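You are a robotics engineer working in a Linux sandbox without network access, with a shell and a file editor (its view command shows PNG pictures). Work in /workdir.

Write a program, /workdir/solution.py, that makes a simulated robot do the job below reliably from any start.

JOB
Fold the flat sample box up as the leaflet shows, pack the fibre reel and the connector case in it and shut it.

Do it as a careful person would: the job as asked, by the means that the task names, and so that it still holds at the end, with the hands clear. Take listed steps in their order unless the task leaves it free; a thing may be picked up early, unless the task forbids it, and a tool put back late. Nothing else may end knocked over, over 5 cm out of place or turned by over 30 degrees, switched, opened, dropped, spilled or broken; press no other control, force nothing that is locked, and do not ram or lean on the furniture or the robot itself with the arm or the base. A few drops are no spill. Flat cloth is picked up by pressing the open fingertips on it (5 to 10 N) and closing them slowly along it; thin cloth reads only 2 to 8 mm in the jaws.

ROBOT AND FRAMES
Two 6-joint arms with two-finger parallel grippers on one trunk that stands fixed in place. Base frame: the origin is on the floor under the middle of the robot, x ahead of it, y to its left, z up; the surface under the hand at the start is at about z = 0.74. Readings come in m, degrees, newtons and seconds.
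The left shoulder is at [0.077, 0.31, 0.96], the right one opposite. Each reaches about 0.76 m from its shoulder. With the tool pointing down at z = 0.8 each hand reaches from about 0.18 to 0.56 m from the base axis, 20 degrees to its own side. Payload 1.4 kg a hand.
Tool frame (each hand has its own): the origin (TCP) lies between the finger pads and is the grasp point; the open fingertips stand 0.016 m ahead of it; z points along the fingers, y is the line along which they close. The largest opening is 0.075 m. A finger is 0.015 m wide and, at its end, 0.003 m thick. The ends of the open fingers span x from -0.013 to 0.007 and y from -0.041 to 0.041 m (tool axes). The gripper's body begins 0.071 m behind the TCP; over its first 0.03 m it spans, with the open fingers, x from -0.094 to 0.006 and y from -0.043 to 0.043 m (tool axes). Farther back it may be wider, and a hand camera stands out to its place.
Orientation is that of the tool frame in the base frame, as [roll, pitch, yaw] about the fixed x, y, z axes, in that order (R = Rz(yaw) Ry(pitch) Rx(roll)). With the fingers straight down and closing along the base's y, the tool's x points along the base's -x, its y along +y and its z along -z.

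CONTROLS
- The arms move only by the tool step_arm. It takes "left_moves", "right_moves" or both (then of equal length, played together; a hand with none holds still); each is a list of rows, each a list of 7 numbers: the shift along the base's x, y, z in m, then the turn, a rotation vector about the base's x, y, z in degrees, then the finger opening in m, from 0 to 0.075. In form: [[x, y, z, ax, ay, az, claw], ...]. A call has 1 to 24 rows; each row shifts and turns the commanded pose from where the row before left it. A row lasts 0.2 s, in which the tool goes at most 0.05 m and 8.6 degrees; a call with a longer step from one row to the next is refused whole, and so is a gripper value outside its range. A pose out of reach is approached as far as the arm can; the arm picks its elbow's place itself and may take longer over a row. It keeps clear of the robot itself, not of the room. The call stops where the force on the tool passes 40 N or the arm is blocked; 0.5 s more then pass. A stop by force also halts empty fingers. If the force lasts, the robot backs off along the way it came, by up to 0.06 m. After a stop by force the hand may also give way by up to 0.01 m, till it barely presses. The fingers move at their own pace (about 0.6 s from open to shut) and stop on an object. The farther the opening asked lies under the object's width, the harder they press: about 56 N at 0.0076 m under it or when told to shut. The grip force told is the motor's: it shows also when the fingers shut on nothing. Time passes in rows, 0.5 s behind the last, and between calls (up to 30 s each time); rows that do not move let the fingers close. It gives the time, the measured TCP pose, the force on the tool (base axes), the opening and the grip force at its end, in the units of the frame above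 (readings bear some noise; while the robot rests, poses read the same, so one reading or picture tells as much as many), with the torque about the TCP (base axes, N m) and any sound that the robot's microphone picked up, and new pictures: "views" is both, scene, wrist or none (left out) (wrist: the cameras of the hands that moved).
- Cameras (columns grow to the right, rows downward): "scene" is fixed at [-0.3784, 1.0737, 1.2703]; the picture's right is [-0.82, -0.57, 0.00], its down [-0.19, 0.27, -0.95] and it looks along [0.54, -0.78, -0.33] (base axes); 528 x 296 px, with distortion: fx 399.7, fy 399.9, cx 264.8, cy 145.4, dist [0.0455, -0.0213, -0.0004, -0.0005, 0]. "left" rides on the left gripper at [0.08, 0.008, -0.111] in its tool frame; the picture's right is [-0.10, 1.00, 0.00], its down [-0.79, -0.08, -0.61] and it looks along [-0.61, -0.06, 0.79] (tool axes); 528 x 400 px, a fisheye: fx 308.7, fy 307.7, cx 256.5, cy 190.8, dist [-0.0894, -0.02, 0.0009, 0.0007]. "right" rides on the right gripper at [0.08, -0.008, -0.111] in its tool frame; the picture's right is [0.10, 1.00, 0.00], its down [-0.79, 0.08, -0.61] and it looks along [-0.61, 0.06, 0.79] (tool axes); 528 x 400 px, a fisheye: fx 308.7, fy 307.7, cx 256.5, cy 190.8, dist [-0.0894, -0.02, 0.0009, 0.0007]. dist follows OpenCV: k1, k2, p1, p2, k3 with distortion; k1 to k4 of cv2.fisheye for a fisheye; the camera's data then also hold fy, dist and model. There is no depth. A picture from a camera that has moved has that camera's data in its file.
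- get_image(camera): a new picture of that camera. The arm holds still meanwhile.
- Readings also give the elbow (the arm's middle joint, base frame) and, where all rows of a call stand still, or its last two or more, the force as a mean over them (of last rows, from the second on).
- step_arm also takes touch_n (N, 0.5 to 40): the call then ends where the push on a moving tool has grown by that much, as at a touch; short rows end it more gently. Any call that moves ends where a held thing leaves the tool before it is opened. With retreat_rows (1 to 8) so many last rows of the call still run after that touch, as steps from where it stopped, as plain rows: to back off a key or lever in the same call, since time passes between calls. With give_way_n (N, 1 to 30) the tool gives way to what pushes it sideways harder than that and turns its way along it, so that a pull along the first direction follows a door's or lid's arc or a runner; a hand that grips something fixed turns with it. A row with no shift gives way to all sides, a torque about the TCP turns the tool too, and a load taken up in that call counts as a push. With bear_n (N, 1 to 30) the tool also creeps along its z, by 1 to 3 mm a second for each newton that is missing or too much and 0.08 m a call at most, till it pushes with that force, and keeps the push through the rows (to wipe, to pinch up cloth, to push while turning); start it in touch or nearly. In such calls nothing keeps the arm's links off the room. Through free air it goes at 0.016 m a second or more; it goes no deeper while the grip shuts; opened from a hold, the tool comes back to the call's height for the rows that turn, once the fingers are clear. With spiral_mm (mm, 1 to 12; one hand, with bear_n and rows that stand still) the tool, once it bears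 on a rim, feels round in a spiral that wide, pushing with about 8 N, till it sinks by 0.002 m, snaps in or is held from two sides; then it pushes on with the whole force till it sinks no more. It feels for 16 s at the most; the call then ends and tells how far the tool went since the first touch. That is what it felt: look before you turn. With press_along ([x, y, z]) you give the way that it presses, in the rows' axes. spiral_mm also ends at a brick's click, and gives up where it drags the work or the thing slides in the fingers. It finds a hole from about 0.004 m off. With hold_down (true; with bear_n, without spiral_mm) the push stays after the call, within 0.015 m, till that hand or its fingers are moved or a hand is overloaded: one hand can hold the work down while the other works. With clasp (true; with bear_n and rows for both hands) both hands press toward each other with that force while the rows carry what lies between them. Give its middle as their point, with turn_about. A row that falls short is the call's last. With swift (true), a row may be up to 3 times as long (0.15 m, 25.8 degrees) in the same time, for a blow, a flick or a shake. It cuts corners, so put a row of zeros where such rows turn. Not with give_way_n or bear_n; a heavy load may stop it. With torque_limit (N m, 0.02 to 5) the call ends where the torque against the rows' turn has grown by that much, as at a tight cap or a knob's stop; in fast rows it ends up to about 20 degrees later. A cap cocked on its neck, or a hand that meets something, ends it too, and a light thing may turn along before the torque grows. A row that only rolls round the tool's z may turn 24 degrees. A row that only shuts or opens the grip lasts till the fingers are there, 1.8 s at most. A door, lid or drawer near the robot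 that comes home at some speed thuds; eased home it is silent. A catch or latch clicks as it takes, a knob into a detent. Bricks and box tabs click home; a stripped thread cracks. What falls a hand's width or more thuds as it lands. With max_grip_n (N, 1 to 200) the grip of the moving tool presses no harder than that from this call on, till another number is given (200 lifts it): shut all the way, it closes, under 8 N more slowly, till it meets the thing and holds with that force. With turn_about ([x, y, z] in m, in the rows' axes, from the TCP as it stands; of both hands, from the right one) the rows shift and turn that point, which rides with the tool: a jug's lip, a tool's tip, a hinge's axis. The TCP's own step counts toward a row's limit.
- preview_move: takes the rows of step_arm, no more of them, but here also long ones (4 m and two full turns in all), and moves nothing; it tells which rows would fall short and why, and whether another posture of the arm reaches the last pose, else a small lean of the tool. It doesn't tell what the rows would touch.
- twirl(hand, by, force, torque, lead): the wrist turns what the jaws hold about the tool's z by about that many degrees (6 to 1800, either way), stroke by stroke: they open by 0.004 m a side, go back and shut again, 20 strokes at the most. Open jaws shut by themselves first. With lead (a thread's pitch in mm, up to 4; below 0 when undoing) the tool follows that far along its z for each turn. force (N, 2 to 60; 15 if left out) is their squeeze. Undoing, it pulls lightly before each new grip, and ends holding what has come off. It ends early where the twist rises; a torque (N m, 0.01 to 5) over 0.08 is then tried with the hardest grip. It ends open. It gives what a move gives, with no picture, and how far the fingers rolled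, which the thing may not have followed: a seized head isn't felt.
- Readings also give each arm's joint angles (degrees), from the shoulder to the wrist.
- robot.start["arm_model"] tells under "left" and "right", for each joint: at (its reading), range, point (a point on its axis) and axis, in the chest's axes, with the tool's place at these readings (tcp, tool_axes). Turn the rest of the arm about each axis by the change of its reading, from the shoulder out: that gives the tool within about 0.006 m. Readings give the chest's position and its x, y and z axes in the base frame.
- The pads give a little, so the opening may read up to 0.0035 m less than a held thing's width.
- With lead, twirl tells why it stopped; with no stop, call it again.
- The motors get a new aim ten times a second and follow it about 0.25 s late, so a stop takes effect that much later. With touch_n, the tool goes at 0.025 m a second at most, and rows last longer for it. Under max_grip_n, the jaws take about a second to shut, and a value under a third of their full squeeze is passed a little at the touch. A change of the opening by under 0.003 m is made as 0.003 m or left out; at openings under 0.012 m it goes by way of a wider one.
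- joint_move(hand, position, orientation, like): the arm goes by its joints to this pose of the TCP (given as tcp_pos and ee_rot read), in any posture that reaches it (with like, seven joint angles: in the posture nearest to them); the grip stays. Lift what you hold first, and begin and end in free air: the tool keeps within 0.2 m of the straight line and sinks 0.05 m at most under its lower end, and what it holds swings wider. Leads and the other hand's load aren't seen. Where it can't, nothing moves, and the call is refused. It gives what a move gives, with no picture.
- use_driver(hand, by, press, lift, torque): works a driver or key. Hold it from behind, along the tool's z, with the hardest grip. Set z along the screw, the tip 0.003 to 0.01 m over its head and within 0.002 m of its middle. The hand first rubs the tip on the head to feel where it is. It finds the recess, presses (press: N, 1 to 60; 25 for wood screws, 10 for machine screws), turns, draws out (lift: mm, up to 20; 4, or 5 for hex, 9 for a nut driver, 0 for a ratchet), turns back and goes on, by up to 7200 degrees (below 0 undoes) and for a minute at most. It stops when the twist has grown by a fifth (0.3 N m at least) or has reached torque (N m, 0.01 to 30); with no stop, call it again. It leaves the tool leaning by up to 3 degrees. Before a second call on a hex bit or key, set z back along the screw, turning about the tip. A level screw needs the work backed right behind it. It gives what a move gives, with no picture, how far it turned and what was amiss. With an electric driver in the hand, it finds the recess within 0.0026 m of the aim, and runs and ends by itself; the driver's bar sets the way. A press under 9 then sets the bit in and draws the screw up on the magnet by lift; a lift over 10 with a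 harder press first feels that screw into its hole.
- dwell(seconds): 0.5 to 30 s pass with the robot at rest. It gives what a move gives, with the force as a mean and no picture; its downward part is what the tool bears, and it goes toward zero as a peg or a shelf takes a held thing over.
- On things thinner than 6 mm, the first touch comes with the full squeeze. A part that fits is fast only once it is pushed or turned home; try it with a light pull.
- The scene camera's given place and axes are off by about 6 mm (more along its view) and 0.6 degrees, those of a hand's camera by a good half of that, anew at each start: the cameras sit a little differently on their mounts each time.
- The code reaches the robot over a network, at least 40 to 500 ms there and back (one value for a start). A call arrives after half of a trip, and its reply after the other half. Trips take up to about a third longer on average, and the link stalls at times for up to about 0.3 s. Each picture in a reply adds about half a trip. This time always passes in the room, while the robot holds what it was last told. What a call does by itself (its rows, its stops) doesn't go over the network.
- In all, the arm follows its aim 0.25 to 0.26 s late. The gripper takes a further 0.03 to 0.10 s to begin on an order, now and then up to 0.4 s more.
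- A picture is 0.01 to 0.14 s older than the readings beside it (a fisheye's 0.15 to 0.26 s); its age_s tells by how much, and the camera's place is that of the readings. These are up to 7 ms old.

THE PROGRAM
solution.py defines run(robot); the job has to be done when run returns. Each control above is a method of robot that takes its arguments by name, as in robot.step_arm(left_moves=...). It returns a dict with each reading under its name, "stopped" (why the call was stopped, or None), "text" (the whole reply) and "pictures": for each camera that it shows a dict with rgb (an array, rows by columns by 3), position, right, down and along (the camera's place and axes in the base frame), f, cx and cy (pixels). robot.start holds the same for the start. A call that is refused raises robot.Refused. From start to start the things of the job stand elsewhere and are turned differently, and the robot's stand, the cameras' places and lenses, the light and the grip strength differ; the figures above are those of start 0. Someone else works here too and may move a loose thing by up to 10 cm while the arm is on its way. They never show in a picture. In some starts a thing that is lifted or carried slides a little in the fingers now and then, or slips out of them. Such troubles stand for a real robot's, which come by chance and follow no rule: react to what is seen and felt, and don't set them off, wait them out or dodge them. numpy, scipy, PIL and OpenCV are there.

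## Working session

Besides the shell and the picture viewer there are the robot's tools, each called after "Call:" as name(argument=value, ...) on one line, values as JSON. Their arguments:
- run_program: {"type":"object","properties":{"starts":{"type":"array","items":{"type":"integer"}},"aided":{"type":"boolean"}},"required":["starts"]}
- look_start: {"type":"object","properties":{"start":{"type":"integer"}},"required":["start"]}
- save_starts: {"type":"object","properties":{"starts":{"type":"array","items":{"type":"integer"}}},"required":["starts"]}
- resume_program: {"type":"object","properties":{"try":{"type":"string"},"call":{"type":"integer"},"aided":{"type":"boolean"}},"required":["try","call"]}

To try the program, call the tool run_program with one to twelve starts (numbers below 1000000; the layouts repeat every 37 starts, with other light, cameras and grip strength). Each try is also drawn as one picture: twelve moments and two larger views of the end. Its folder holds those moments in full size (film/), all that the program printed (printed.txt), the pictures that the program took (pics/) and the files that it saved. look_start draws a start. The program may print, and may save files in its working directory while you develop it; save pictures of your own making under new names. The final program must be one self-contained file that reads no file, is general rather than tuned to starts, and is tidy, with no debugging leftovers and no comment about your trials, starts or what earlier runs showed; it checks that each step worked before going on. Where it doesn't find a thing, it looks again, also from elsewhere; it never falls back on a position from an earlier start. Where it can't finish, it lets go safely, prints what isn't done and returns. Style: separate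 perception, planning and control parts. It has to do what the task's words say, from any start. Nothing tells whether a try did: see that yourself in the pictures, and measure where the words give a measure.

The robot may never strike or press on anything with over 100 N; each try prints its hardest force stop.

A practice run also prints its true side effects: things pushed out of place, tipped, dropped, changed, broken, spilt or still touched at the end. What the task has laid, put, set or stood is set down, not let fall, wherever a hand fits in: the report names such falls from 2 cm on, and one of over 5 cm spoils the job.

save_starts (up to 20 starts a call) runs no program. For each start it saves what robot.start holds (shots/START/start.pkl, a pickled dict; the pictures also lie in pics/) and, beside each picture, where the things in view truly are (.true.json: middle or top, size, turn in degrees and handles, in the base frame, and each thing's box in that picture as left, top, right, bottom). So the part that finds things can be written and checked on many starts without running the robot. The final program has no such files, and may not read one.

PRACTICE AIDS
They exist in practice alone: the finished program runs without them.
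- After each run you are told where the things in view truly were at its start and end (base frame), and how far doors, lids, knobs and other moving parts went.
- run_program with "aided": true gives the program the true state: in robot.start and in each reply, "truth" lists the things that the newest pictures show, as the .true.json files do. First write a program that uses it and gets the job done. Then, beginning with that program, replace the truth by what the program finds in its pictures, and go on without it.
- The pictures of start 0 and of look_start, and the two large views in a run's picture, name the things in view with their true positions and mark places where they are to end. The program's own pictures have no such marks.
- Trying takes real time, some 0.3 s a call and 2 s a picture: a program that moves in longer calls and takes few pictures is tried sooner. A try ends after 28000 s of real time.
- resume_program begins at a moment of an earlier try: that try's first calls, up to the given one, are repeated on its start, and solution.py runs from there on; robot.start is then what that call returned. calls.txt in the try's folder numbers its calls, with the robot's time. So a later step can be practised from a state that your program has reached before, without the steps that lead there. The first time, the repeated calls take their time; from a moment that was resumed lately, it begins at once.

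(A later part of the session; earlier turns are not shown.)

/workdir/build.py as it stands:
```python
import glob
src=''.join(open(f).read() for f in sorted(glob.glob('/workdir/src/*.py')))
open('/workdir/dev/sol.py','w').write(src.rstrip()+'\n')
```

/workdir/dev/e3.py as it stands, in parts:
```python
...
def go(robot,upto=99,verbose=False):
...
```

```bash
cd /workdir; cat src/80_job.py src/75_look.py; cat dev/e3.py
```

```text
# ---------------------------------------------------------------------------
# The job
# ---------------------------------------------------------------------------

class Job:
    def __init__(self, robot):
        self.rig = Rig(robot)
        self.planner = Planner(self.rig, None, Box(on_table(0, 0, 0)))
        self.tactics = Tactics(self.planner)
        self.worker = Worker(self.rig, self.planner)
        self.lookout = Lookout(self.worker)

    @property
    def box(self):
        return self.planner.box

    def expect(self, folds):
        self.planner.box = self.box.folded(folds)

    def position(self, steps, focus):
        """Move the box until it lies well for some steps."""
        for _ in range(3):
            worth, move = self.tactics.place_for(self.box, steps, focus)
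            self.worker.note("position", 1000 * worth, move)
            if move is None:
                return
            if isinstance(move, Carry):
                self.worker.carry(move)
                self.planner.box = self.box.at(move.poses[-1])
            else:
                self.worker.drag(move)
                self.planner.box = self.box.at(frame(move.shift) @ self.box.pose)
            self.lookout.observe()
            if self.tactics.worth(self.box, steps, worth - 0.004) > worth - 0.004:
                return

    def planned(self, method, name):
        plan = method(self.box, name, self.worker.hold)
        self.worker.note("plan", name, 1000 * plan.worth, plan.stroke, plan.hold, plan.rock)
        if plan.worth < -0.03:
            raise Trouble(f"the hands cannot get at the {kind(name)}")
        return plan

    def ready(self, method, name):
        """Plan a stroke and put the holding hand in place."""
        plan = self.planned(method, name)
        self.worker.press(plan.hold)
        return plan.stroke

    def lid_ajar(self, least):
        """Bend the lid's crease a little, so that the blank rocks and its edges can be got under."""
        for _ in range(5):
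            if self.box.angle("lid") >= least:
                return
            if self.box.angle("lid") < 3.5:
                self.position([(self.tactics.prise, "lid"), (self.tactics.lift, "lid")], (0, 0.2))
                self.expect({"lid": springs_back(self.worker.prise(self.ready(self.tactics.prise, "lid")))})
            else:
                self.position([(self.tactics.lift, "lid")], (0, 0.2))
                self.worker.lift(self.ready(self.tactics.lift, "lid"))
                self.expect({"lid": 28})
            self.lookout.observe("lid")
        raise Trouble("the lid cannot be lifted")

    def ajar(self, name, least, focus):
        """Bend a flat panel so far that it stays off the table."""
        for _ in range(4):
            if self.box.angle(name) >= least:
                return
            self.lid_ajar(15)
            self.position([(self.tactics.pinch, name)], focus)
            plan = self.planned(self.tactics.pinch, name)
            self.worker.let_go()
            if plan.rock:
                level = self.box
                self.worker.press(plan.rock)
                self.planner.box = level.sagged()
                self.lookout.observe(name)
                plan.stroke.rocking = self.box.rocked().pose @ inv(level.pose)
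            self.worker.pinch(plan.stroke, plan.hold)
            self.expect({name: 48})
            self.lookout.observe(name)
        if self.box.angle(name) < least:
            raise Trouble(f"the {kind(name)} cannot be lifted")

    def fold_over(self, name, focus, low, high, end, seconds=0):
        """Crease a panel until it comes to rest between two angles."""
        self.position([(self.tactics.sweep, name)], focus)
        for _ in range(3):
            self.worker.sweep(self.ready(self.tactics.sweep, name), self.box.angle(name), end, seconds)
            self.expect({name: (low + high) / 2})
            self.lookout.observe(name)
            if self.box.angle(name) >= low:
                break
            end = min(174, end + ((low + high) / 2 - self.box.angle(name)) / 0.85)

    def square(self, name, least):
        """Set a side upright again that has been pushed outward."""
        if self.box.angle(name) < least:
            self.position([(self.tactics.square, name)], (name[1] * 0.06, 0))
            self.worker.carry(self.planned(self.tactics.square, name).stroke)
            self.expect({name: 80})
            self.lookout.observe(name)

    def tuck_ear(self, name, low, high, end, seconds=0):
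        for _ in range(3):
            if self.box.angle(name) >= low:
                return
            self.position([(self.tactics.tuck, name)], (name[1] * 0.06, -0.07 if name[0] == "front ear" else 0.07))
            self.square(("side", name[1]), 72)
            self.worker.tuck(self.ready(self.tactics.tuck, name), self.box.angle(name), end, seconds)
            self.expect({name: (low + high) / 2})
            self.lookout.observe(name)
            end = min(174, end + 8)

    def roll_front(self):
        for side in SIDES:
            self.square(side, 84)
        self.ajar("front", 15, (0, -0.06))
        self.position([(self.tactics.roll, "front")], (0, -0.06))
        self.worker.roll(self.ready(self.tactics.roll, "front"), self.box.angle("front") + 0.5 * self.box.angle("rim"))
        self.expect({"front": 90, "rim": 90, "inner": 90})
        self.lookout.observe("front")

    def raise_back(self):
        for _ in range(3):
            self.position([(self.tactics.raise_back, "back"), (self.tactics.shut, "back")], (0, 0.06))
            stroke = self.ready(self.tactics.raise_back, "back")
            self.worker.raise_back(stroke)
            self.worker.release_back(stroke)
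            self.expect({"back": 38, "lid": 32})
            self.lookout.observe("lid")
            if self.box.angle("back") > 24:
                return
        raise Trouble("the back wall does not stay up")

    def shut(self):
        self.position([(self.tactics.shut, "back")], (0, 0.03))
        plan = self.planned(self.tactics.shut, "back")
        self.worker.let_go()
        self.worker.shut(plan.stroke, plan.horn, plan.hold, self.box.angle("flap"))
        self.expect({"back": 87, "lid": 92, "flap": 87})
        self.lookout.observe("lid")

    def transfer(self, item, targets):
        """Bring an item to one of the places that a function gives. It is looked at again from just above."""
        worker = self.worker
        worker.let_go()
        for _ in range(7):
            move = self.tactics.transfer(item, targets(item))
            if move is None:
                raise Trouble(f"the {item.name} is out of reach")
            self.worker.note("transfer", item.name, move.hand, 1000 * move.target[:2, 3], 1000 * max(pose[2, 3] - TABLE_Z for pose in move.way))
            worker.make_way(move)
            worker.go(move.hand, move.goal(item.pose, OPEN, 0.055))
            pose = find_item(item, [self.rig.look(move.hand)])
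            if pose is None:
                self.lookout.locate(item)
                continue
            turned = wrap(2 * (heading(pose) - heading(item.pose))) / 2 * (item.name == "case")
            moved = norm(pose[:3, 3] - item.pose[:3, 3]) + 0.1 * abs(turned)
            item.pose = frame(pose[:3, 3], turn(UP, heading(item.pose) + turned))
            self.worker.note("moved", 1000 * moved)
            if moved < 0.02:
                if worker.transfer(move):
                    return
                self.lookout.locate(item)
        raise Trouble(f"the {item.name} cannot be carried")

    def put_aside(self):
        """Find the items and clear the middle of the table of them."""
        planner, pictures = self.planner, self.lookout.pictures
        plain, first = plan_view(pictures, "plain", (0.4, -0.42), 0.25, 0.005, TABLE_Z)
        plain = cv2.blur(plain, (25, 25))
        for name in Item.SIZES:
            item = Item(name, on_table(0.45, -0.2, 0))
            pose = find_item(item, pictures, True)
            if pose is None:
                self.lookout.locate(item)
            else:
                item.pose = pose
            planner.items[name] = item

        def places(item):
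            spots = [np.array([x, y, TABLE_Z]) for x in np.arange(0.26, 0.52, 0.035) for y in (-0.43, -0.46, -0.4)]
            spots = [spot for spot in spots if planner.room.inside(spot) > 0.065
                     and all(norm(each.pose[:3, 3] - spot) > 0.115 for each in planner.items.values() if each is not item)]
            costs = [0.05 * (1 - plain[tuple(((spot[:2] - first) / 0.005).astype(int))]) + 0.05 * abs(spot[1] + 0.43)
                     + 0.03 * abs(spot[0] - planner.room.edge[0, 3] - (0.08 if item.name == "reel" else 0.21)) for spot in spots]
            turns = (0, 1, 2, 3) if item.name == "case" else np.arange(0, 4, 0.5)
            return [(on_table(*spots[i][:2], np.pi / 2 * quarters), costs[i] - min(costs)) for i in np.argsort(costs)[:3] for quarters in turns]

        for item in sorted(planner.items.values(), key=lambda item: item.pose[1, 3]):
            if item.pose[1, 3] > -0.385:
                self.transfer(item, places)

    def pack(self):
        """Lay the case along one side of the box and the reel beside it."""
        def places(item):
            packed = [apply(inv(self.box.pose), each.pose[:3, 3]) for each in self.planner.items.values() if each is not item]
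            sides = [-np.sign(x) for x, y, _ in packed if max(abs(x), abs(y)) < HALF_X] or [1, -1]
            turns = (90, 270) if item.name == "case" else range(0, 360, 30)
            return [(self.box.pose @ frame((0.034 * side, 0.003, CARD), rz(angle)), 0) for side in sides for angle in turns]

        for name in ("case", "reel"):
            self.transfer(self.planner.items[name], places)
            self.lookout.observe("floor")
        self.planner.items = {}

    def steps(self):
        """The steps of the job, each with what it brings about."""
        steps = [("looking round", self.lookout.survey), ("clearing the table", self.put_aside),
                 ("loosening the lid", lambda: self.lid_ajar(22))]
        steps += [("raising a side", partial(self.fold_side, side)) for side in SIDES]
        steps += [("tucking in a front ear", partial(self.tuck_ear, ear, 80, 92, 161)) for ear in FRONT_EARS]
        steps += [("tucking in a back ear", partial(self.tuck_ear, ear, 89, 100, 171, 1)) for ear in BACK_EARS]
        steps += [("rolling the front wall", self.roll_front)]
        steps += [("creasing a wing", partial(self.fold_tuck, wing, 88, 104, 172, 2)) for wing in WINGS]
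        steps += [("creasing the flap", partial(self.fold_tuck, "flap", 55, 75, 128))]
        return steps + [("raising the back wall", self.raise_back), ("packing", self.pack), ("shutting the lid", self.shut)]

    def fold_side(self, name):
        self.ajar(name, 12, (name[1] * 0.06, 0))
        self.fold_over(name, (name[1] * 0.06, 0), 85, 93, 158)

    def fold_tuck(self, name, *details):
        focus = (0, 0.24) if name == "flap" else (name[1] * 0.06, 0.2)
        self.ajar(name, 30, focus)
        self.fold_over(name, focus, *details)
# ---------------------------------------------------------------------------
# Looking: the cameras go where they see, and the planner's beliefs follow
# ---------------------------------------------------------------------------

class Lookout:
    def __init__(self, worker):
        self.worker, self.rig, self.planner = worker, worker.rig, worker.planner
        self.pictures = [self.rig.first_pictures[hand] for hand in HANDS]

    def look_at(self, focus, groups, hands=HANDS, distances=(0.16, 0.21), avoid=()):
        """Bring a free hand to a good view of groups of points and take a picture."""
        worker, rig = self.worker, self.rig
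        stances = list(product(range(0, 360, 45), (0, 20, -15), [0], distances))
        for _ in range(2):
            views = [(share - 0.07 * abs(q - rig.servos[hand].aim).max() - 0.3 * goal.pose[2, 3]
                      - sum(0.3 * (norm(rig.camera(hand, q)[:3, 3] - seen.pose[:3, 3]) < 0.09) for seen in avoid), share, hand, goal)
                     for hand in hands if not (worker.hold and worker.hold.hand == hand)
                     for share, goal, q in self.planner.viewpoints(hand, focus, groups, stances)]
            _, share, hand, goal = max(views, key=lambda view: view[0], default=(0, 0, None, None))
            if share > 0.45 or not self.clear_the_view(hand):
                break
        if hand is None:
            return rig.look(hands[-1])
        worker.go(hand, goal)
        return rig.look(hand)

    def clear_the_view(self, looking):
        return any([self.worker.retire(hand) for hand in HANDS if hand != looking])

    def look_around(self, x, y, hand):
        """A picture of the table about a place, from high up."""
        points = np.array(list(product(x + np.linspace(-0.12, 0.12, 5), y + np.linspace(-0.2, 0.2, 7), [TABLE_Z])))
        self.pictures.append(self.look_at(np.array([x, y, TABLE_Z]), [points], [hand], (0.2, 0.25)))

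    def survey(self):
        """Find the blank, calibrate both arms by it, and find the leaflet and the table's edge."""
        rig, planner, scene = self.rig, self.planner, self.rig.first_pictures["scene"]
        planner.room = Room(find_edge(self.pictures)[0], frame((-0.03, 0, 0)) @ find_leaflet([scene])[0])
        for place in ((0.4, 0.25, "left"), (0.4, -0.1, "right"), (0.4, 0.05, "left"), None):
            pose, score = search_blank(self.pictures + [scene])
            if score > 0.5:
                break
            if place is None:
                raise Trouble("the flat box is not to be seen")
            self.look_around(*place)
        planner.box = Box(pose)
        rig.calibration.new_place(pose)
        for hand in HANDS:
            self.worker.retire(other(hand))
            self.calibrate(hand)
        planner.box = Box(rig.calibration.place())
        self.look_around(0.42, -0.3, "right")
        for picture in self.pictures:
            picture.pose = rig.camera(picture.hand, picture.joints)
        leaflet, score = find_leaflet(self.pictures, frame((0.03, 0, 0)) @ planner.room.leaflet)
        self.worker.note("leaflet", 1000 * planner.room.leaflet[:2, 3], 1000 * leaflet[:2, 3], 100 * score)
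        planner.room = Room(find_edge(self.pictures)[0], leaflet if score > 0.03 else planner.room.leaflet)

    def calibrate(self, hand, count=6):
        """Look at the blank from postures that differ as much as can be."""
        rig, calibration, taken, fitted = self.rig, self.rig.calibration, [], 0
        stances = list(product(range(0, 360, 30), (-12, 10, 28), (-18, 0, 18), (0.11, 0.18)))
        nearest = np.clip(apply(inv(calibration.place()), (0.39, 0.02, TABLE_Z))[1], -0.06, 0.19)
        views = [view for y in (nearest, 0.6 * nearest + 0.025) for view in self.planner.viewpoints(
            hand, apply(calibration.place(), (0, y, 0)), [apply(calibration.place(), BLANK_EDGE[0][::5])], stances)]
        views = [view for view in views if view[0] > 0.55 * max(view[0] for view in views) and view[2][2] > np.radians(48)]
        while views and fitted < count and len(taken) < count + 4:
            share, goal, q = max(views, key=lambda view: view[0] * min(
                [norm((view[2] - seen) * (1.5, 1.5, 1.5, 1, 1, 0.5)) for seen in taken] or [1 / (1 + norm(view[2] - rig.servos[hand].aim))]))
            taken.append(q)
            self.worker.go(hand, goal)
            picture = rig.look(hand)
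            self.pictures.append(picture)
            fit = fit_blank(picture, search_blank([picture], calibration.place())[0])
            if fit is not None:
                calibration.add(hand, picture.joints, *fit)
                fitted += 1
                self.worker.note("sight", hand, 100 * share, 10 * calibration.solve())
        if fitted < 3:
            raise Trouble(f"the {hand} camera cannot make out the flat box")

    def observe(self, name=None):
        """Look at the box, above all at one panel, and bring the belief up to date."""
        box = self.planner.box
        groups = [box.corners()] + [box.outline(name)] * (name is not None)
        focus = np.mean([box.middle()] + [group.mean(0) for group in groups[1:] * 2], axis=0)
        self.track(name, [self.look_at(focus, groups)])

    def locate(self, item):
        """Find an item again, near where it was or anywhere."""
        self.pictures = []
        for x, y, hand in ((*item.pose[:2, 3], "right"), (0.42, -0.3, "right"), (0.45, -0.05, "right"), (0.42, 0.1, "left")):
            self.look_around(min(x, 0.55), y, hand)
            pose = find_item(item, self.pictures, True)
            if pose is not None:
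                item.pose = pose
                return
        raise Trouble(f"the {item.name} is not to be seen")


"""full job in dev: truth replaces (or checks) the tracker; observations are saved for offline work"""
import sys; sys.path.insert(0,'/workdir/dev')
from h import *
import h as H, sol
from dj import TN,tfolds,tpose,titem,fmt,note,state,WATCH
OBS=[];MODE={'truth':True}
def raw(p): return dict(rgb=p.rgb,pose=p.pose,hand=p.hand,focal=p.focal,centre=p.centre,data=p.data,hidden=np.packbits(p.hidden))
def rocked(w): return bool(w.hold and w.hold.sprung.any())
def true_track(s,name,pics):
    w=s.worker
    extra=s.rig.look(other(pics[0].hand)) if MODE.get('both') else None
    snap('scene') if MODE.get('scene') else 0
    if not hasattr(s,'off'): raise SystemExit('no off')
    b=s.planner.box;t=Box(s.off@tpose(),{**b.folds,**{k:v for k,v in tfolds().items() if 'flat sample box '+TN[k] in H.SPY.fresh}})
    OBS.append(dict(n=H.SPY.n,name=name,pics=[raw(p) for p in pics+[extra] if p],prior=(b.pose,b.folds),true=(t.pose,t.folds),fresh=list(H.SPY.fresh),rocked=rocked(w),tilt=H.SPY.truth['flat sample box']['tilt'],items={k:v.pose for k,v in s.planner.items.items()}))
    s.planner.box=t;state('obs')
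def install():
    Lookout.track=true_track
    old=Lookout.survey
    def survey(s):
        T0=tpose();old(s);s.off=s.rig.calibration.place()@inv(T0);r=s.planner.room
        print('off',(1000*(s.rig.calibration.place()-T0)[:2,3]).round(1),round(np.degrees(heading(s.off)),1),'edge',r.edge[0,3].round(3),'leaf',r.leaflet[:2,3].round(3),round(np.degrees(heading(r.leaflet))))
    Lookout.survey=survey
install()
def watch_for(f):
    n=getattr(f,'args',[None])[0] if getattr(f,'args',None) else None
    WATCH[:]=[n] if n else {'roll_front':['front','rim','inner'],'raise_back':['back','lid'],'shut':['back','lid','flap']}.get(getattr(f,'__name__',''),['lid'])
class Tee:
    def __init__(s): s.f=open('full.txt','w');s.o=sys.stdout
    def write(s,t): s.f.write(t);s.f.flush()
    def flush(s): pass
def go(robot,upto=99,verbose=False):
    out=sys.stdout
    if not verbose: sys.stdout=Tee()
    spy,job,label=begin(robot);t0=time.time();c0=time.process_time();brief=[];spy.maxbad=25
    try:
        if job is None: job=Job(spy);spy.rig=job.rig;label='-1'
        for i,(n,f) in enumerate(job.steps()):
            if i<=int(label): continue
            if i>upto: break
            print(f'\n== {i} {n}');watch_for(f);f();print();pics,job.lookout.pictures=job.lookout.pictures,job.lookout.pictures*(i==0);ck(job,str(i));brief.append(f'{i}:{spy.n}')
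    except BaseException: traceback.print_exc(limit=-3,file=sys.stdout);brief.append(traceback.format_exc(limit=-1)[-220:])
    finally:
        sys.stdout=out;pickle.dump(OBS,open('obs.pkl','wb'))
        print(*brief,f'bad {spy.nbad} real {time.time()-t0:.0f} cpu {time.process_time()-c0:.0f}')
        if 'flat sample box' in spy.truth: state('end')
        for e in spy.log: e[3].pop('pictures',0)
        finish()
```

```bash
cd /workdir; cat src/00_head.py src/20_box.py; cat dev/dj.py dev/h.py
```

```text
"""Fold the flat sample box, pack the fibre reel and the connector case, and shut the lid.

Parts: geometry, models of the arm and of the box, perception, calibration, control,
planning, and the job itself. Lengths are in metres, poses are 4x4 matrices.
"""
from contextlib import contextmanager
from copy import copy
from functools import partial
from itertools import product

import cv2
import numpy as np
from scipy.ndimage import map_coordinates, maximum_filter1d
from scipy.optimize import least_squares
from scipy.spatial import ConvexHull
from scipy.spatial.distance import cdist
from scipy.spatial.transform import Rotation

HANDS = ("left", "right")
TABLE_Z = 0.74
UP = np.array([0.0, 0.0, 1.0])
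inv = np.linalg.inv
norm = np.linalg.norm


class Trouble(Exception):
    """A step of the job could not be done."""


# ---------------------------------------------------------------------------
# Geometry
# ---------------------------------------------------------------------------

def turn(axis, angle):
    """Rotation matrix about a unit axis, angle in radians."""
    x, y, z = axis
    k = np.array([[0.0, -z, y], [z, 0.0, -x], [-y, x, 0.0]])
    return np.eye(3) + np.sin(angle) * k + (1 - np.cos(angle)) * k @ k


def rx(degrees):
    return turn((1, 0, 0), np.radians(degrees))


def ry(degrees):
    return turn((0, 1, 0), np.radians(degrees))


def rz(degrees):
    return turn((0, 0, 1), np.radians(degrees))


def frame(position=(0, 0, 0), rotation=np.eye(3)):
    pose = np.eye(4)
    pose[:3, :3] = rotation
    pose[:3, 3] = position
    return pose


def hinge(point, axis, angle):
    """Motion that turns about the line through point along axis."""
    rotation = turn(axis, angle)
    return frame(np.asarray(point) - rotation @ point, rotation)


def apply(pose, points):
    return np.asarray(points, float) @ pose[:3, :3].T + pose[:3, 3]


def from_vector(v):
    """Pose from a shift and a rotation vector."""
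    angle = norm(v[3:6])
    return frame(v[:3], turn(np.asarray(v[3:6]) / angle, angle) if angle > 1e-12 else np.eye(3))


def rotation_vector(rotation):
    return Rotation.from_matrix(rotation[:3, :3]).as_rotvec()


def to_vector(pose):
    return np.r_[pose[:3, 3], rotation_vector(pose)]


def blend(a, b, t):
    """Pose at the share t of the straight way from a to b."""
    swing = from_vector(np.r_[0, 0, 0, t * rotation_vector(b[:3, :3] @ a[:3, :3].T)])
    return frame(a[:3, 3] + t * (b[:3, 3] - a[:3, 3]), swing[:3, :3] @ a[:3, :3])


def on_table(x, y, yaw):
    return frame((x, y, TABLE_Z), turn((0, 0, 1), yaw))


def heading(pose):
    return np.arctan2(pose[1, 0], pose[0, 0])


def wrap(angle):
    return (angle + np.pi) % (2 * np.pi) - np.pi


# ---------------------------------------------------------------------------
# Model of the box. Box frame: origin on the table under the middle of the floor panel,
# y toward the lid, z up. A sign s (+1 or -1) names the side toward +x or -x.
# ---------------------------------------------------------------------------

CARD = 0.003
HALF_X, HALF_Y, WALL = 0.0865, 0.0765, 0.043
EAR_Y, LID_Y, FLAP_Y, WING_X, TUCK = 0.0731, 0.1196, 0.2626, 0.0822, 0.035
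LID = FLAP_Y - LID_Y


def _panels():
    """name: (parent, point on the crease, axis that folds it up, outline in the flat blank)."""
    def both(half):
        return half + [(-x, y) for x, y in half[::-1]]

    table = {
        "floor": (None, (0, 0), (1, 0, 0), both([(86.5, -76.5), (86.5, 76.5)])),
        "front": ("floor", (0, -76.5), (-1, 0, 0), both([(87.5, -119.5), (87.5, -76.5)])),
        "rim": ("front", (0, -119.5), (-1, 0, 0), both([(84, -126.3), (84, -119.5)])),
        "inner": ("rim", (0, -126.3), (-1, 0, 0), both(
            [(29, -168), (31, -170.8), (63, -170.8), (65, -168), (81.3, -168), (83.5, -126.3)])),
        "back": ("floor", (0, 76.5), (1, 0, 0), both([(86.5, 76.5), (86.5, 119.6)])),
        "lid": ("back", (0, 119.6), (1, 0, 0), both([(82.2, 119.6), (82.2, 262.6)])),
        "flap": ("lid", (0, 262.6), (1, 0, 0), both([(78.5, 262.6), (65, 297.5)])),
    }
    for s in (1, -1):
        def put(name, parent, point, axis, outline):
            table[name, s] = (parent, (s * point[0], point[1]), axis,
                              [(s * x, y) for x, y in outline][::s])
        put("side", "floor", (86.5, 0), (0, -s, 0),
            [(86.5, -73.1), (129.5, -73.1), (129.5, 73.1), (86.5, 73.1)])
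        put("front ear", ("side", s), (108, -73.1), (-1, 0, 0),
            [(89.5, -129), (117, -129), (127.5, -107), (127.5, -73.1), (89.5, -73.1)])
        put("back ear", ("side", s), (108, 73.1), (1, 0, 0),
            [(89.5, 73.1), (127.5, 73.1), (127.5, 103), (117, 124), (89.5, 124)])
        put("wing", "lid", (82.2, 190), (0, -s, 0),
            [(82.2, 124), (92, 129), (102, 138), (110.5, 149.5), (117.2, 163), (117.2, 243.5),
             (82.2, 256)])
    return {name: (parent, np.r_[np.array(point) / 1000, CARD / 2], axis, np.array(outline) / 1000)
            for name, (parent, point, axis, outline) in table.items()}


PANELS = _panels()
SIDES, WINGS, FRONT_EARS, BACK_EARS = ([(name, 1), (name, -1)] for name in ("side", "wing", "front ear", "back ear"))
FRONT_PARTS = ["front", "rim", "inner"] + FRONT_EARS
BACK_PARTS = ["back", "lid", "flap"] + WINGS + BACK_EARS


def panel_poses(folds):
    """Motion of each panel from the flat blank, for crease angles given in degrees."""
    poses = {None: np.eye(4)}
    for name, (parent, point, axis, _) in PANELS.items():
        angle = folds.get(name, 0)
        poses[name] = poses[parent] @ hinge(point, axis, np.radians(angle)) if angle else poses[parent]
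    return poses


BENT, RESTING = (13, 21, 44, 79, 103, 128, 145, 168, 173), (0, 7, 20, 39, 52, 67, 82, 94, 101)


def springs_back(angle):
    """The angle at which a crease comes to rest after it has been bent to an angle."""
    return np.interp(angle, BENT, RESTING)


def crease_strain(angle, rest):
    """The share of its full moment with which a crease resists at an angle."""
    return np.clip((angle - rest) / (np.interp(rest, RESTING, BENT) - max(rest, 0)), 0, 1)


def _borders(outline):
    """Half planes (a, b, c) with a x + b y + c <= 0 inside the outline's convex hull."""
    return ConvexHull(outline).equations


BORDERS = {name: _borders(panel[3]) for name, panel in PANELS.items()}


class Box:
    """The box as it is believed to be: its pose and the angles of its creases."""

    def __init__(self, pose, folds=()):
        self.pose, self.folds = pose, dict(folds)
        self.motions = panel_poses(self.folds)
        self.raised = [name for name, panel in PANELS.items()
                       if (np.c_[panel[3], np.ones(len(panel[3]))] @ (pose @ self.motions[name])[2, [0, 1, 3]]).max()
                       > TABLE_Z + 0.006]

    def at(self, pose):
        """The same box, slid over the table to another pose."""
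        box = copy(self)
        box.pose = pose
        return box

    def folded(self, folds):
        return Box(self.pose, {**self.folds, **folds})

    def sagged(self):
        """The box with its creases as they yield to the floor's weight when that hangs from the lid."""
        return self.folded({"lid": 0.8 * self.angle("lid") - 3, "back": self.angle("back") - 2.5})

    def rocked(self):
        """The box as it lies when its lid is pressed onto the table."""
        hinge_shift = apply(self.motions["back"], (0, LID_Y, 0))[1] - LID_Y
        return Box(self.pose @ frame((0, hinge_shift, 0)) @ inv(self.motions["lid"]), self.folds)

    def on(self, name, x, y):
        """Where a point of the flat blank's upper face is, that lies on a panel."""
        return apply(self.pose @ self.motions[name], (x, y, CARD))

    def angle(self, name):
        return self.folds.get(name, 0)

    def point(self, x, y, z=CARD):
        return apply(self.pose, (x, y, z))

    def crease(self, name, along=0):
        """Frame on a crease: x across the parent panel, y along the crease, z out of the parent."""
        parent, point, axis, _ = PANELS[name]
        local = frame(point + along * abs(np.array(axis)), np.array([np.cross(axis, UP), axis, UP]).T)
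        return self.pose @ self.motions[parent] @ local

    def outline(self, name):
        outline = PANELS[name][3]
        return apply(self.pose @ self.motions[name], np.c_[outline, np.full(len(outline), CARD / 2)])

    def corners(self):
        return np.concatenate([self.outline(name) for name in PANELS])

    def middle(self):
        """About the centre of mass."""
        return self.point(0, 0.055, 0)

    def gap(self, balls, ignored=()):
        """Least distance from balls to the panels that stand off the table."""
        least = 1.0
        for name in self.raised:
            if name not in ignored:
                points = apply(inv(self.pose @ self.motions[name]), balls[:, :3])
                beside = (points[:, :2] @ BORDERS[name][:, :2].T + BORDERS[name][:, 2]).max(1)
                off = np.hypot(np.maximum(beside, 0), points[:, 2] - CARD / 2)
                least = min(least, (off - CARD / 2 - balls[:, 3]).min())
        return least


"""dev job: truth-based observation, logging, checkpoints"""
from h import *
import h as H, sol
TN={'front':'front wall','rim':'wall top','inner':'inner wall','back':'back wall','lid':'lid','flap':'lid flap'}
for s,w in((-1,'left'),(1,'right')):
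    TN['side',s]=w+' side';TN['front ear',s]=w+' front ear';TN['back ear',s]=w+' back ear';TN['wing',s]=w+' lid wing'
def tfolds(): return {k:H.SPY.truth['flat sample box '+v]['now'] for k,v in TN.items() if 'flat sample box '+v in H.SPY.truth}
def tpose():
    T=H.SPY.truth;b=T['flat sample box'];F=H.SPY.fresh;num=0j
    for n,ax in(('front wall',-1),('back wall',1),('left side',1j),('right side',-1j)):
        t=F.get('flat sample box '+n)
        if t:
            d=np.array(t['pivot'])-b['centre'];num+=complex(d[0],d[1])/(ax*1j)+.12*complex(*t['axis'][:2])/ax
    t=F.get('flat sample box lid')
    if t and b['tilt']>1: return on_table(*t['pivot'][:2],np.angle(num))@frame((0,-LID_Y,0))
    return on_table(*b['centre'][:2],np.angle(num))
def titem(n):
    t=H.SPY.truth[{'reel':'fibre reel','case':'connector case'}[n]];return frame((*t['centre'][:2],t['foot_top_z'][0]),rz(t['yaw']))
def fmt(x):
    if isinstance(x,(float,np.floating)): return f'{x:.0f}'
    if isinstance(x,np.ndarray) and abs(x).max()>1.5: return str(x.round(1))
    if isinstance(x,Stroke): return f'{type(x).__name__}:{x.hand[0]}({x.camera},{x.tilt},{x.lean})@{x.crease[:2,3].round(2)}'
    if isinstance(x,Hold): return f'{type(x).__name__}:{x.hand[0]}@{x.spot[:2].round(2)}z{x.rotation[:2,2].round(1)}'
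    if isinstance(x,Carry): return f'Carry:{x.hand[0]}->{x.poses[-1][:2,3].round(2)},{np.degrees(heading(x.poses[-1])):.0f}'
    return str(x)
WATCH=[]
SNAP={}
def note(self,*w):
    if w[0] in SNAP: snap(*SNAP[w[0]]);state(w[0])
    f=tfolds();e='='+'+'.join(f'{f[n]:.0f}' for n in WATCH) if w[0] in('prise','sweep','tuck','roll','close','lift','pinch','drive','under','propped') else ''
    print(*(map(fmt,w[1:]) if e else ['\n'+w[0],*map(fmt,w[1:])]),end=e+' | ',sep=',' if e else ' ',flush=True)
Worker.note=note;Worker.busy=None
def watch(*n): WATCH[:]=n
def state(l=''):
    f=tfolds();B=tpose();print(f'\n[{H.SPY.n}] {l}',*[f"{SHORT[TN[k]]}={v:.0f}" for k,v in f.items() if abs(v)>.6],B[:2,3].round(3),f'{np.degrees(heading(B)):.1f}','tilt',H.SPY.truth['flat sample box']['tilt'],end=' ',flush=True)
class TrueJob(Job):
    pics=True
    def observe(s,name=None,rocked=False):
        if s.pics: snap()
        s.planner.box=Box(s.off@tpose(),tfolds());state('obs')
        for n,i in s.planner.items.items(): i.pose=s.off@titem(n)
def calib(rig):
    P={k:Picture(v) for k,v in rig.robot.start['pictures'].items()};cal=rig.calibration
    tr=lambda h,T:rig.play({h:rig.swing(h,[rig.joints(h,T)],OPEN)})
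    for h in HANDS: cal.mounts[h]=find_camera_mount([P[h]],inv(read_pose(rig.reading,h))@P[h].told)
    b,sc=search_blank(list(P.values()));cal.new_place(b);tr('right',rest_pose('right'))
    for h,s in(('left',1),('right',-1)):
        for (x,y,z),c,l,r in [((.36,.10,.93),150,-10,0),((.36,.06,.85),110,0,0),((.33,-.04,.83),170,10,20),((.40,.0,.85),80,-10,-15),((.30,.1,.82),120,20,-20)]:
            T=frame((x,y*s+.03,z),stance(c*s,l,r*s))
            if joint_room(rig.model(h).joints(T))<4: continue
            tr(h,T);rig.settle(h);p=rig.look(h);f=fit_blank(p,search_blank([p],cal.place())[0])
            if f is None: print(h,'nofit');continue
            cal.add(h,rig.servos[h].q,*f);w=cal.solve()
        tr(h,rest_pose(h))
def steps(robot,make,todo,upto=None):
    spy,job,label=begin(robot)
    try:
        if job is None: job=make(spy);ck(job,'start');label='start'
        names=['start']+[n for n,_ in todo]
        for n,f in todo[names.index(label):]:
            f(job);print();ck(job,n)
            if n==upto: break
    except BaseException: traceback.print_exc(limit=-3,file=sys.stdout)
    finally: finish()
Rig.clicks=0
import sys,os,glob,pickle,time,traceback
import numpy as np
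import sol
from sol import *
np.set_printoptions(suppress=True,linewidth=200,precision=4)
SHORT={'left side':'sL','right side':'sR','left front ear':'feL','right front ear':'feR','left back ear':'beL','right back ear':'beR','front wall':'fr','wall top':'rim','inner wall':'in','back wall':'bk','lid':'lid','lid flap':'flap','left lid wing':'wL','right lid wing':'wR'}
class Spy:
    def __init__(s,robot): s.r=robot;s.start=robot.start;s.Refused=robot.Refused;s.n=0;s.log=[];s.last=robot.start;s.truth={};s.note(robot.start)
    def note(s,r):
        s.fresh={t['name']:t for t in r.get('truth',[])};s.truth.update(s.fresh)
    nbad=0
    def bad(s,r):
        print('  !!',s.n,r.get('stopped'),[l[:5]+l[58:220] for l in r['text'].split('\n') if 'out of reach' in l]);s.nbad+=1
        if s.nbad>s.maxbad: raise SystemExit('too many')
    maxbad=6
    def __getattr__(s,name):
        def call(**kw):
            r=getattr(s.r,name)(**kw);s.n+=1;s.note(r)
            if 'left_tcp_pos' in r and name!='preview_move': s.last=r
            rig=getattr(s,'__dict__').get('rig')
            s.log.append((s.n,name,kw,{k:v for k,v in r.items() if k!='pictures' or True},{h:(v.aim.copy(),v.q.copy(),rig.model(h).errors.copy(),v.play.copy()) for h,v in rig.servos.items()} if rig else None))
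            if r.get('stopped') or ('out of reach' in r.get('text','') and name!='preview_move'): s.bad(r)
            for k in r:
                if 'sound' in k or 'heard' in k: print('  ~~',s.n,k,r[k])
            if 'click' in r.get('text',''): print('  ~~click',s.n)
            return r
        return call
SPY=None
def st(label=''):
    T=SPY.fresh;o=[f"{SHORT[n[16:]]}={t['now']:.0f}" for n,t in sorted(T.items()) if n[16:] in SHORT and abs(t['now'])>.6]
    b=T.get('flat sample box')
    print(f'[{SPY.n}] {label}:',' '.join(o),'|',(b['centre'],b['yaw'],b['tilt']) if b else '',flush=True)
def truebox():
    import common;return common.boxpose(SPY.fresh if 'flat sample box' in SPY.fresh else SPY.truth)
def ck(obj,label):
    rig=obj if isinstance(obj,Rig) else obj.rig
    r=rig.robot;rig.robot=None
    pickle.dump((SPY.n,SPY.last['time_s'],SPY.last['left_tcp_pos'],SPY.last['right_tcp_pos'],obj,SPY.truth),open(f'ck_{label}.pkl','wb'));rig.robot=r
    print(f'CK {label} call {SPY.n}',flush=True)
def begin(robot):
    global SPY
    SPY=Spy(robot)
    if robot.start['time_s']==0: return SPY,None,None
    for f in sorted(glob.glob('/workdir/runs/*/ck_*.pkl'),reverse=True):
        try: n,t,l,r,obj,T=pickle.load(open(f,'rb'))
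        except Exception: continue
        if 'left_tcp_pos' in robot.start and abs(t-robot.start['time_s'])<3 and np.allclose(l,robot.start['left_tcp_pos'],atol=3e-3) and np.allclose(r,robot.start['right_tcp_pos'],atol=3e-3):
            SPY.n=n;SPY.truth={**T,**SPY.truth};rig=obj if isinstance(obj,Rig) else obj.rig;rig.robot=SPY;SPY.rig=rig
            print('resumed',f[14:]);return SPY,obj,os.path.basename(f)[3:-4]
    raise SystemExit("no checkpoint %s"%[robot.start.get(k) for k in("time_s","left_tcp_pos","right_tcp_pos")])
def finish(): pickle.dump(SPY.log,open('log.pkl','wb'))
def snap(*cams):
    for c in cams or('scene',): SPY.get_image(camera=c)
```

```bash
cd /workdir; cat > solution.py <<'EOF'
import sys; sys.path.insert(0,'/workdir/dev')
from e3 import *
def run(robot):
    MODE['scene']=True
    go(robot,15)
EOF
python3 build.py; cat src/50_ctl.py
```

```text
# ---------------------------------------------------------------------------
# Control
# ---------------------------------------------------------------------------

def read_pose(reading, hand):
    rotation = Rotation.from_euler("xyz", reading[hand + "_ee_rot"], degrees=True).as_matrix()
    return frame(reading[hand + "_tcp_pos"], rotation)


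class Goal:
    """A tool pose with the finger opening and the force that the tool is to exert there.

    The force is given in base axes; it acts at the point `at` of the tool frame.
    `box` is how the box will be by then, where the move itself shifts it.
    """

    def __init__(self, pose, width=None, force=(0, 0, 0), at=(0, 0, TIP), box=None):
        self.pose, self.width, self.box = pose, width, box
        self.force, self.at = np.asarray(force, float), at
        self.wrench = np.r_[force, np.cross(pose[:3, :3] @ at, force)].astype(float)

    def plus(self, force):
        return Goal(self.pose, self.width, self.force + force, self.at, self.box)


class Servo:
    """One soft arm. Its command leads the aim by what friction and the wanted force take."""

    def __init__(self, hand, reading):
        self.hand = hand
        self.command = read_pose(reading, hand)
        self.width = reading[hand + "_width"]
        self.wrench = np.zeros(6)
        self.band = np.radians([[0, -0.1, -0.25, 0, 0, 0], [0] * 6]).T
        self.doubt = np.tile(np.diag(np.radians([0.25, 0.12]) ** 2), (6, 1, 1))
        self.drag = np.zeros(6)
        self.play = np.zeros(6)
        self.aim = self.learnt_at = inverse(hand, self.command)
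        self.update(reading)

    def update(self, reading):
        q = np.radians(np.delete(reading[self.hand + "_joint angles"], 2))
        finer = inverse(self.hand, read_pose(reading, self.hand))
        if finer is not None and abs(finer - q).max() < 0.004:
            q = (q + finer) / 2
        commanded = inverse(self.hand, self.command)
        if commanded is not None:
            self.strain = commanded - q
            self.play = GEAR_PLAY * np.tanh(2 * np.degrees(self.strain))
        self.q = q - self.play

    def row(self, q, width, wrench):
        """The row that aims the joints at q."""
        half = friction_band(q) + GEAR_PLAY + self.band[:, 1]
        self.drag = np.clip(self.drag + 10 * (q - self.aim) / half, -1, 1)
        self.aim, self.width, self.wrench = q, width, wrench
        lead = self.band[:, 0] + self.drag * half
        motors = q + lead + strain_for(self.hand, q, wrench)[0]
        target = forward(self.hand, np.clip(motors, *(JOINT_RANGES + (0.01, -0.01)).T))
        shift = target[:3, 3] - self.command[:3, 3]
        swing = np.degrees(rotation_vector(target @ inv(self.command)))
        self.command = target
        return np.r_[shift, swing, width]

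    def learn(self):
        """After a move through free air: what the dragged joints miss is missing in their lead.
        A Kalman filter keeps the middle and the extra width of each joint's friction band."""
        change = min(norm((self.aim - self.learnt_at)[1:4]), 0.5) / np.sin(self.aim[2] - 0.2) ** 2
        self.doubt[:, 0, 0] += (np.array([0.003, 0.008, 0.01, 0.006, 0.003, 0.003]) * change) ** 2 + 0.0005 ** 2
        self.learnt_at = self.aim
        for j in np.flatnonzero(abs(self.drag) > 0.99):
            sides = np.array([1, np.sign(self.drag[j])])
            gain = self.doubt[j] @ sides / (sides @ self.doubt[j] @ sides + np.radians(0.22) ** 2)
            self.band[j] += gain * np.clip(self.aim[j] - self.q[j], -0.025, 0.025)
            self.doubt[j] -= np.outer(gain, sides @ self.doubt[j])


class Rig:
    """Both arms, driven by true tool poses in the base frame."""

    def __init__(self, robot):
        self.robot, self.reading = robot, robot.start
        self.servos = {hand: Servo(hand, robot.start) for hand in HANDS}
        self.calibration = Calibration()
        self.clicks = 0
        self.first_pictures = {name: Picture(data) for name, data in robot.start["pictures"].items()}
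        for hand in HANDS:
            picture = self.first_pictures[hand]
            picture.hand, picture.joints = hand, self.servos[hand].q
            self.calibration.mounts[hand] = find_camera_mount([picture], inv(read_pose(robot.start, hand)) @ picture.told)

    def model(self, hand):
        return self.calibration.models[hand]

    def tool(self, hand):
        """Where the tool is."""
        return self.model(hand).tool(self.servos[hand].q)

    def aim(self, hand):
        """Where the tool was last sent."""
        return self.model(hand).tool(self.servos[hand].aim)

    def width(self, hand):
        return self.reading[hand + "_width"]

    def joints(self, hand, pose):
        q = self.model(hand).joints(pose)
        if joint_room(q) < 0:
            raise Trouble(f"the {hand} hand cannot reach {pose[:3, 3].round(3)}")
        return q

    def play(self, tracks, **options):
        """Play lists of (joint angles, opening, wrench), one list a hand, side by side."""
        count = max(len(track) for track in tracks.values())
        rows = {hand: [] for hand in tracks}
        for i in range(count):
            steps = {hand: self.servos[hand].row(*track[min(i, len(track) - 1)])
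                     for hand, track in tracks.items()}
            parts = int(max(max(norm(s[:3]) / 0.048, norm(s[3:6]) / 8.3) for s in steps.values())) + 1
            for hand, step in steps.items():
                rows[hand] += [[float(v) for v in (*step[:6] / parts, step[6])]] * parts
        count = len(next(iter(rows.values())))
        calls = -(-count // 24)
        for first in range(0, count, -(-count // calls)):
            last = first + -(-count // calls)
            self.reading = self.robot.step_arm(
                **{hand + "_moves": moves[first:last] for hand, moves in rows.items()}, **options)
            self.clicks += str(self.reading.get("heard")).count("click")
            if self.reading["stopped"]:
                break
        upset = self.reading["stopped"] or "out of reach" in self.reading["text"]
        for hand, servo in self.servos.items():
            if upset and hand in tracks:
                servo.command = read_pose(self.reading, hand)
            servo.update(self.reading)
            if upset and hand in tracks:
                servo.aim, servo.drag, servo.wrench = servo.q, np.zeros(6), np.zeros(6)
        return not upset

    def line(self, hand, goals, step=0.008, degrees=3):
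        """Track through goals on straight lines from the present aim; it eases out and rests."""
        servo = self.servos[hand]
        poses, widths, wrenches, marks = [self.aim(hand)], [servo.width], [servo.wrench], [0.0]
        for goal in goals:
            goal = goal if isinstance(goal, Goal) else Goal(goal)
            marks.append(marks[-1] + max(norm(goal.pose[:3, 3] - poses[-1][:3, 3]) / step,
                                         np.degrees(norm(rotation_vector(goal.pose @ inv(poses[-1])))) / degrees,
                                         norm(goal.wrench[:3] - wrenches[-1][:3]) / 4, 0.3))
            poses.append(goal.pose)
            widths.append(widths[-1] if goal.width is None else goal.width)
            wrenches.append(goal.wrench)
        speeds = np.r_[0.5, np.ones(max(0, int(marks[-1] - 0.5))), 0.6, 0.25]
        track = []
        for at in np.interp(np.cumsum(speeds) * marks[-1] / speeds.sum(), marks, range(len(marks))):
            i = min(int(at), len(marks) - 2)
            t = at - i
            track.append((self.joints(hand, blend(poses[i], poses[i + 1], t)),
                          widths[i] + t * (widths[i + 1] - widths[i]),
                          wrenches[i] + t * (wrenches[i + 1] - wrenches[i])))
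        return track + track[-1:]

    def swing(self, hand, way, width):
        """Track through joint angles, for long ways through free air."""
        way = np.array([self.servos[hand].aim, *way])
        marks = np.cumsum([0, *(np.degrees(abs(np.diff(way, axis=0)) / (4, 3.5, 5, 6, 6, 7.5)).max(1) + 0.01)])
        speeds = np.r_[0.35, 0.7, np.ones(max(0, int(marks[-1] - 1.5))), 0.7, 0.4, 0.15, 0]
        at = marks[-1] * np.cumsum(speeds) / speeds.sum()
        joints = np.array([np.interp(at, marks, angles) for angles in way.T]).T
        return [(q, width, np.zeros(6)) for q in joints]

    def move(self, hand, *goals, step=0.008, degrees=3, **options):
        return self.play({hand: self.line(hand, goals, step, degrees)}, **options)

    def grip(self, hand, width, rows=4, **options):
        servo = self.servos[hand]
        return self.play({hand: [(servo.aim, width, servo.wrench)] * rows}, **options)

    def grasp(self, hand, force):
        """Shut the fingers with a force; returns the opening at which they stop."""
        self.grip(hand, 0.0, rows=7, max_grip_n=force)
        return self.width(hand)

    def settle(self, hand, tolerance=0.002, tries=2):
        """In free air, nudge the joints that lie farthest off until the fingertips are where they were sent."""
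        servo = self.servos[hand]
        servo.learn()
        for _ in range(tries):
            error = servo.aim - servo.q
            motion = jacobian(hand, servo.q)
            misses = (motion[:3] + np.cross(motion[3:].T, TIP * self.tool(hand)[:3, 2]).T) * error
            if norm(misses.sum(1)) < tolerance:
                break
            choices = np.array(list(product((0, 1), repeat=6)))
            scatter = (norm(motion[:3], axis=0) * np.radians(0.15)) ** 2
            left = norm((1 - choices) @ misses.T, axis=1) ** 2 + choices @ scatter
            chosen = choices[left.argmin()] > 0
            if not chosen.any():
                break
            same = chosen & (servo.drag * np.sign(error) > 0.99)
            servo.band[same, 0] += 0.4 * error[same]
            servo.drag = np.where(chosen, np.sign(error), 0.6 * servo.drag)
            self.grip(hand, servo.width, rows=2)
            servo.learn()

    def hull(self, hand):
        return self.model(hand).hull(self.servos[hand].q, self.width(hand))

    def camera(self, hand, q):
        return self.model(hand).tool(q) @ self.calibration.mounts[hand]

    def look(self, hand):
        """A new picture from a hand's camera, placed by the calibration."""
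        picture = Picture(self.robot.get_image(camera=hand)["pictures"][hand])
        picture.hand, picture.joints = hand, self.servos[hand].q
        picture.pose = self.camera(hand, picture.joints)
        picture.hide(self.hull(other(hand)))
        return picture
```

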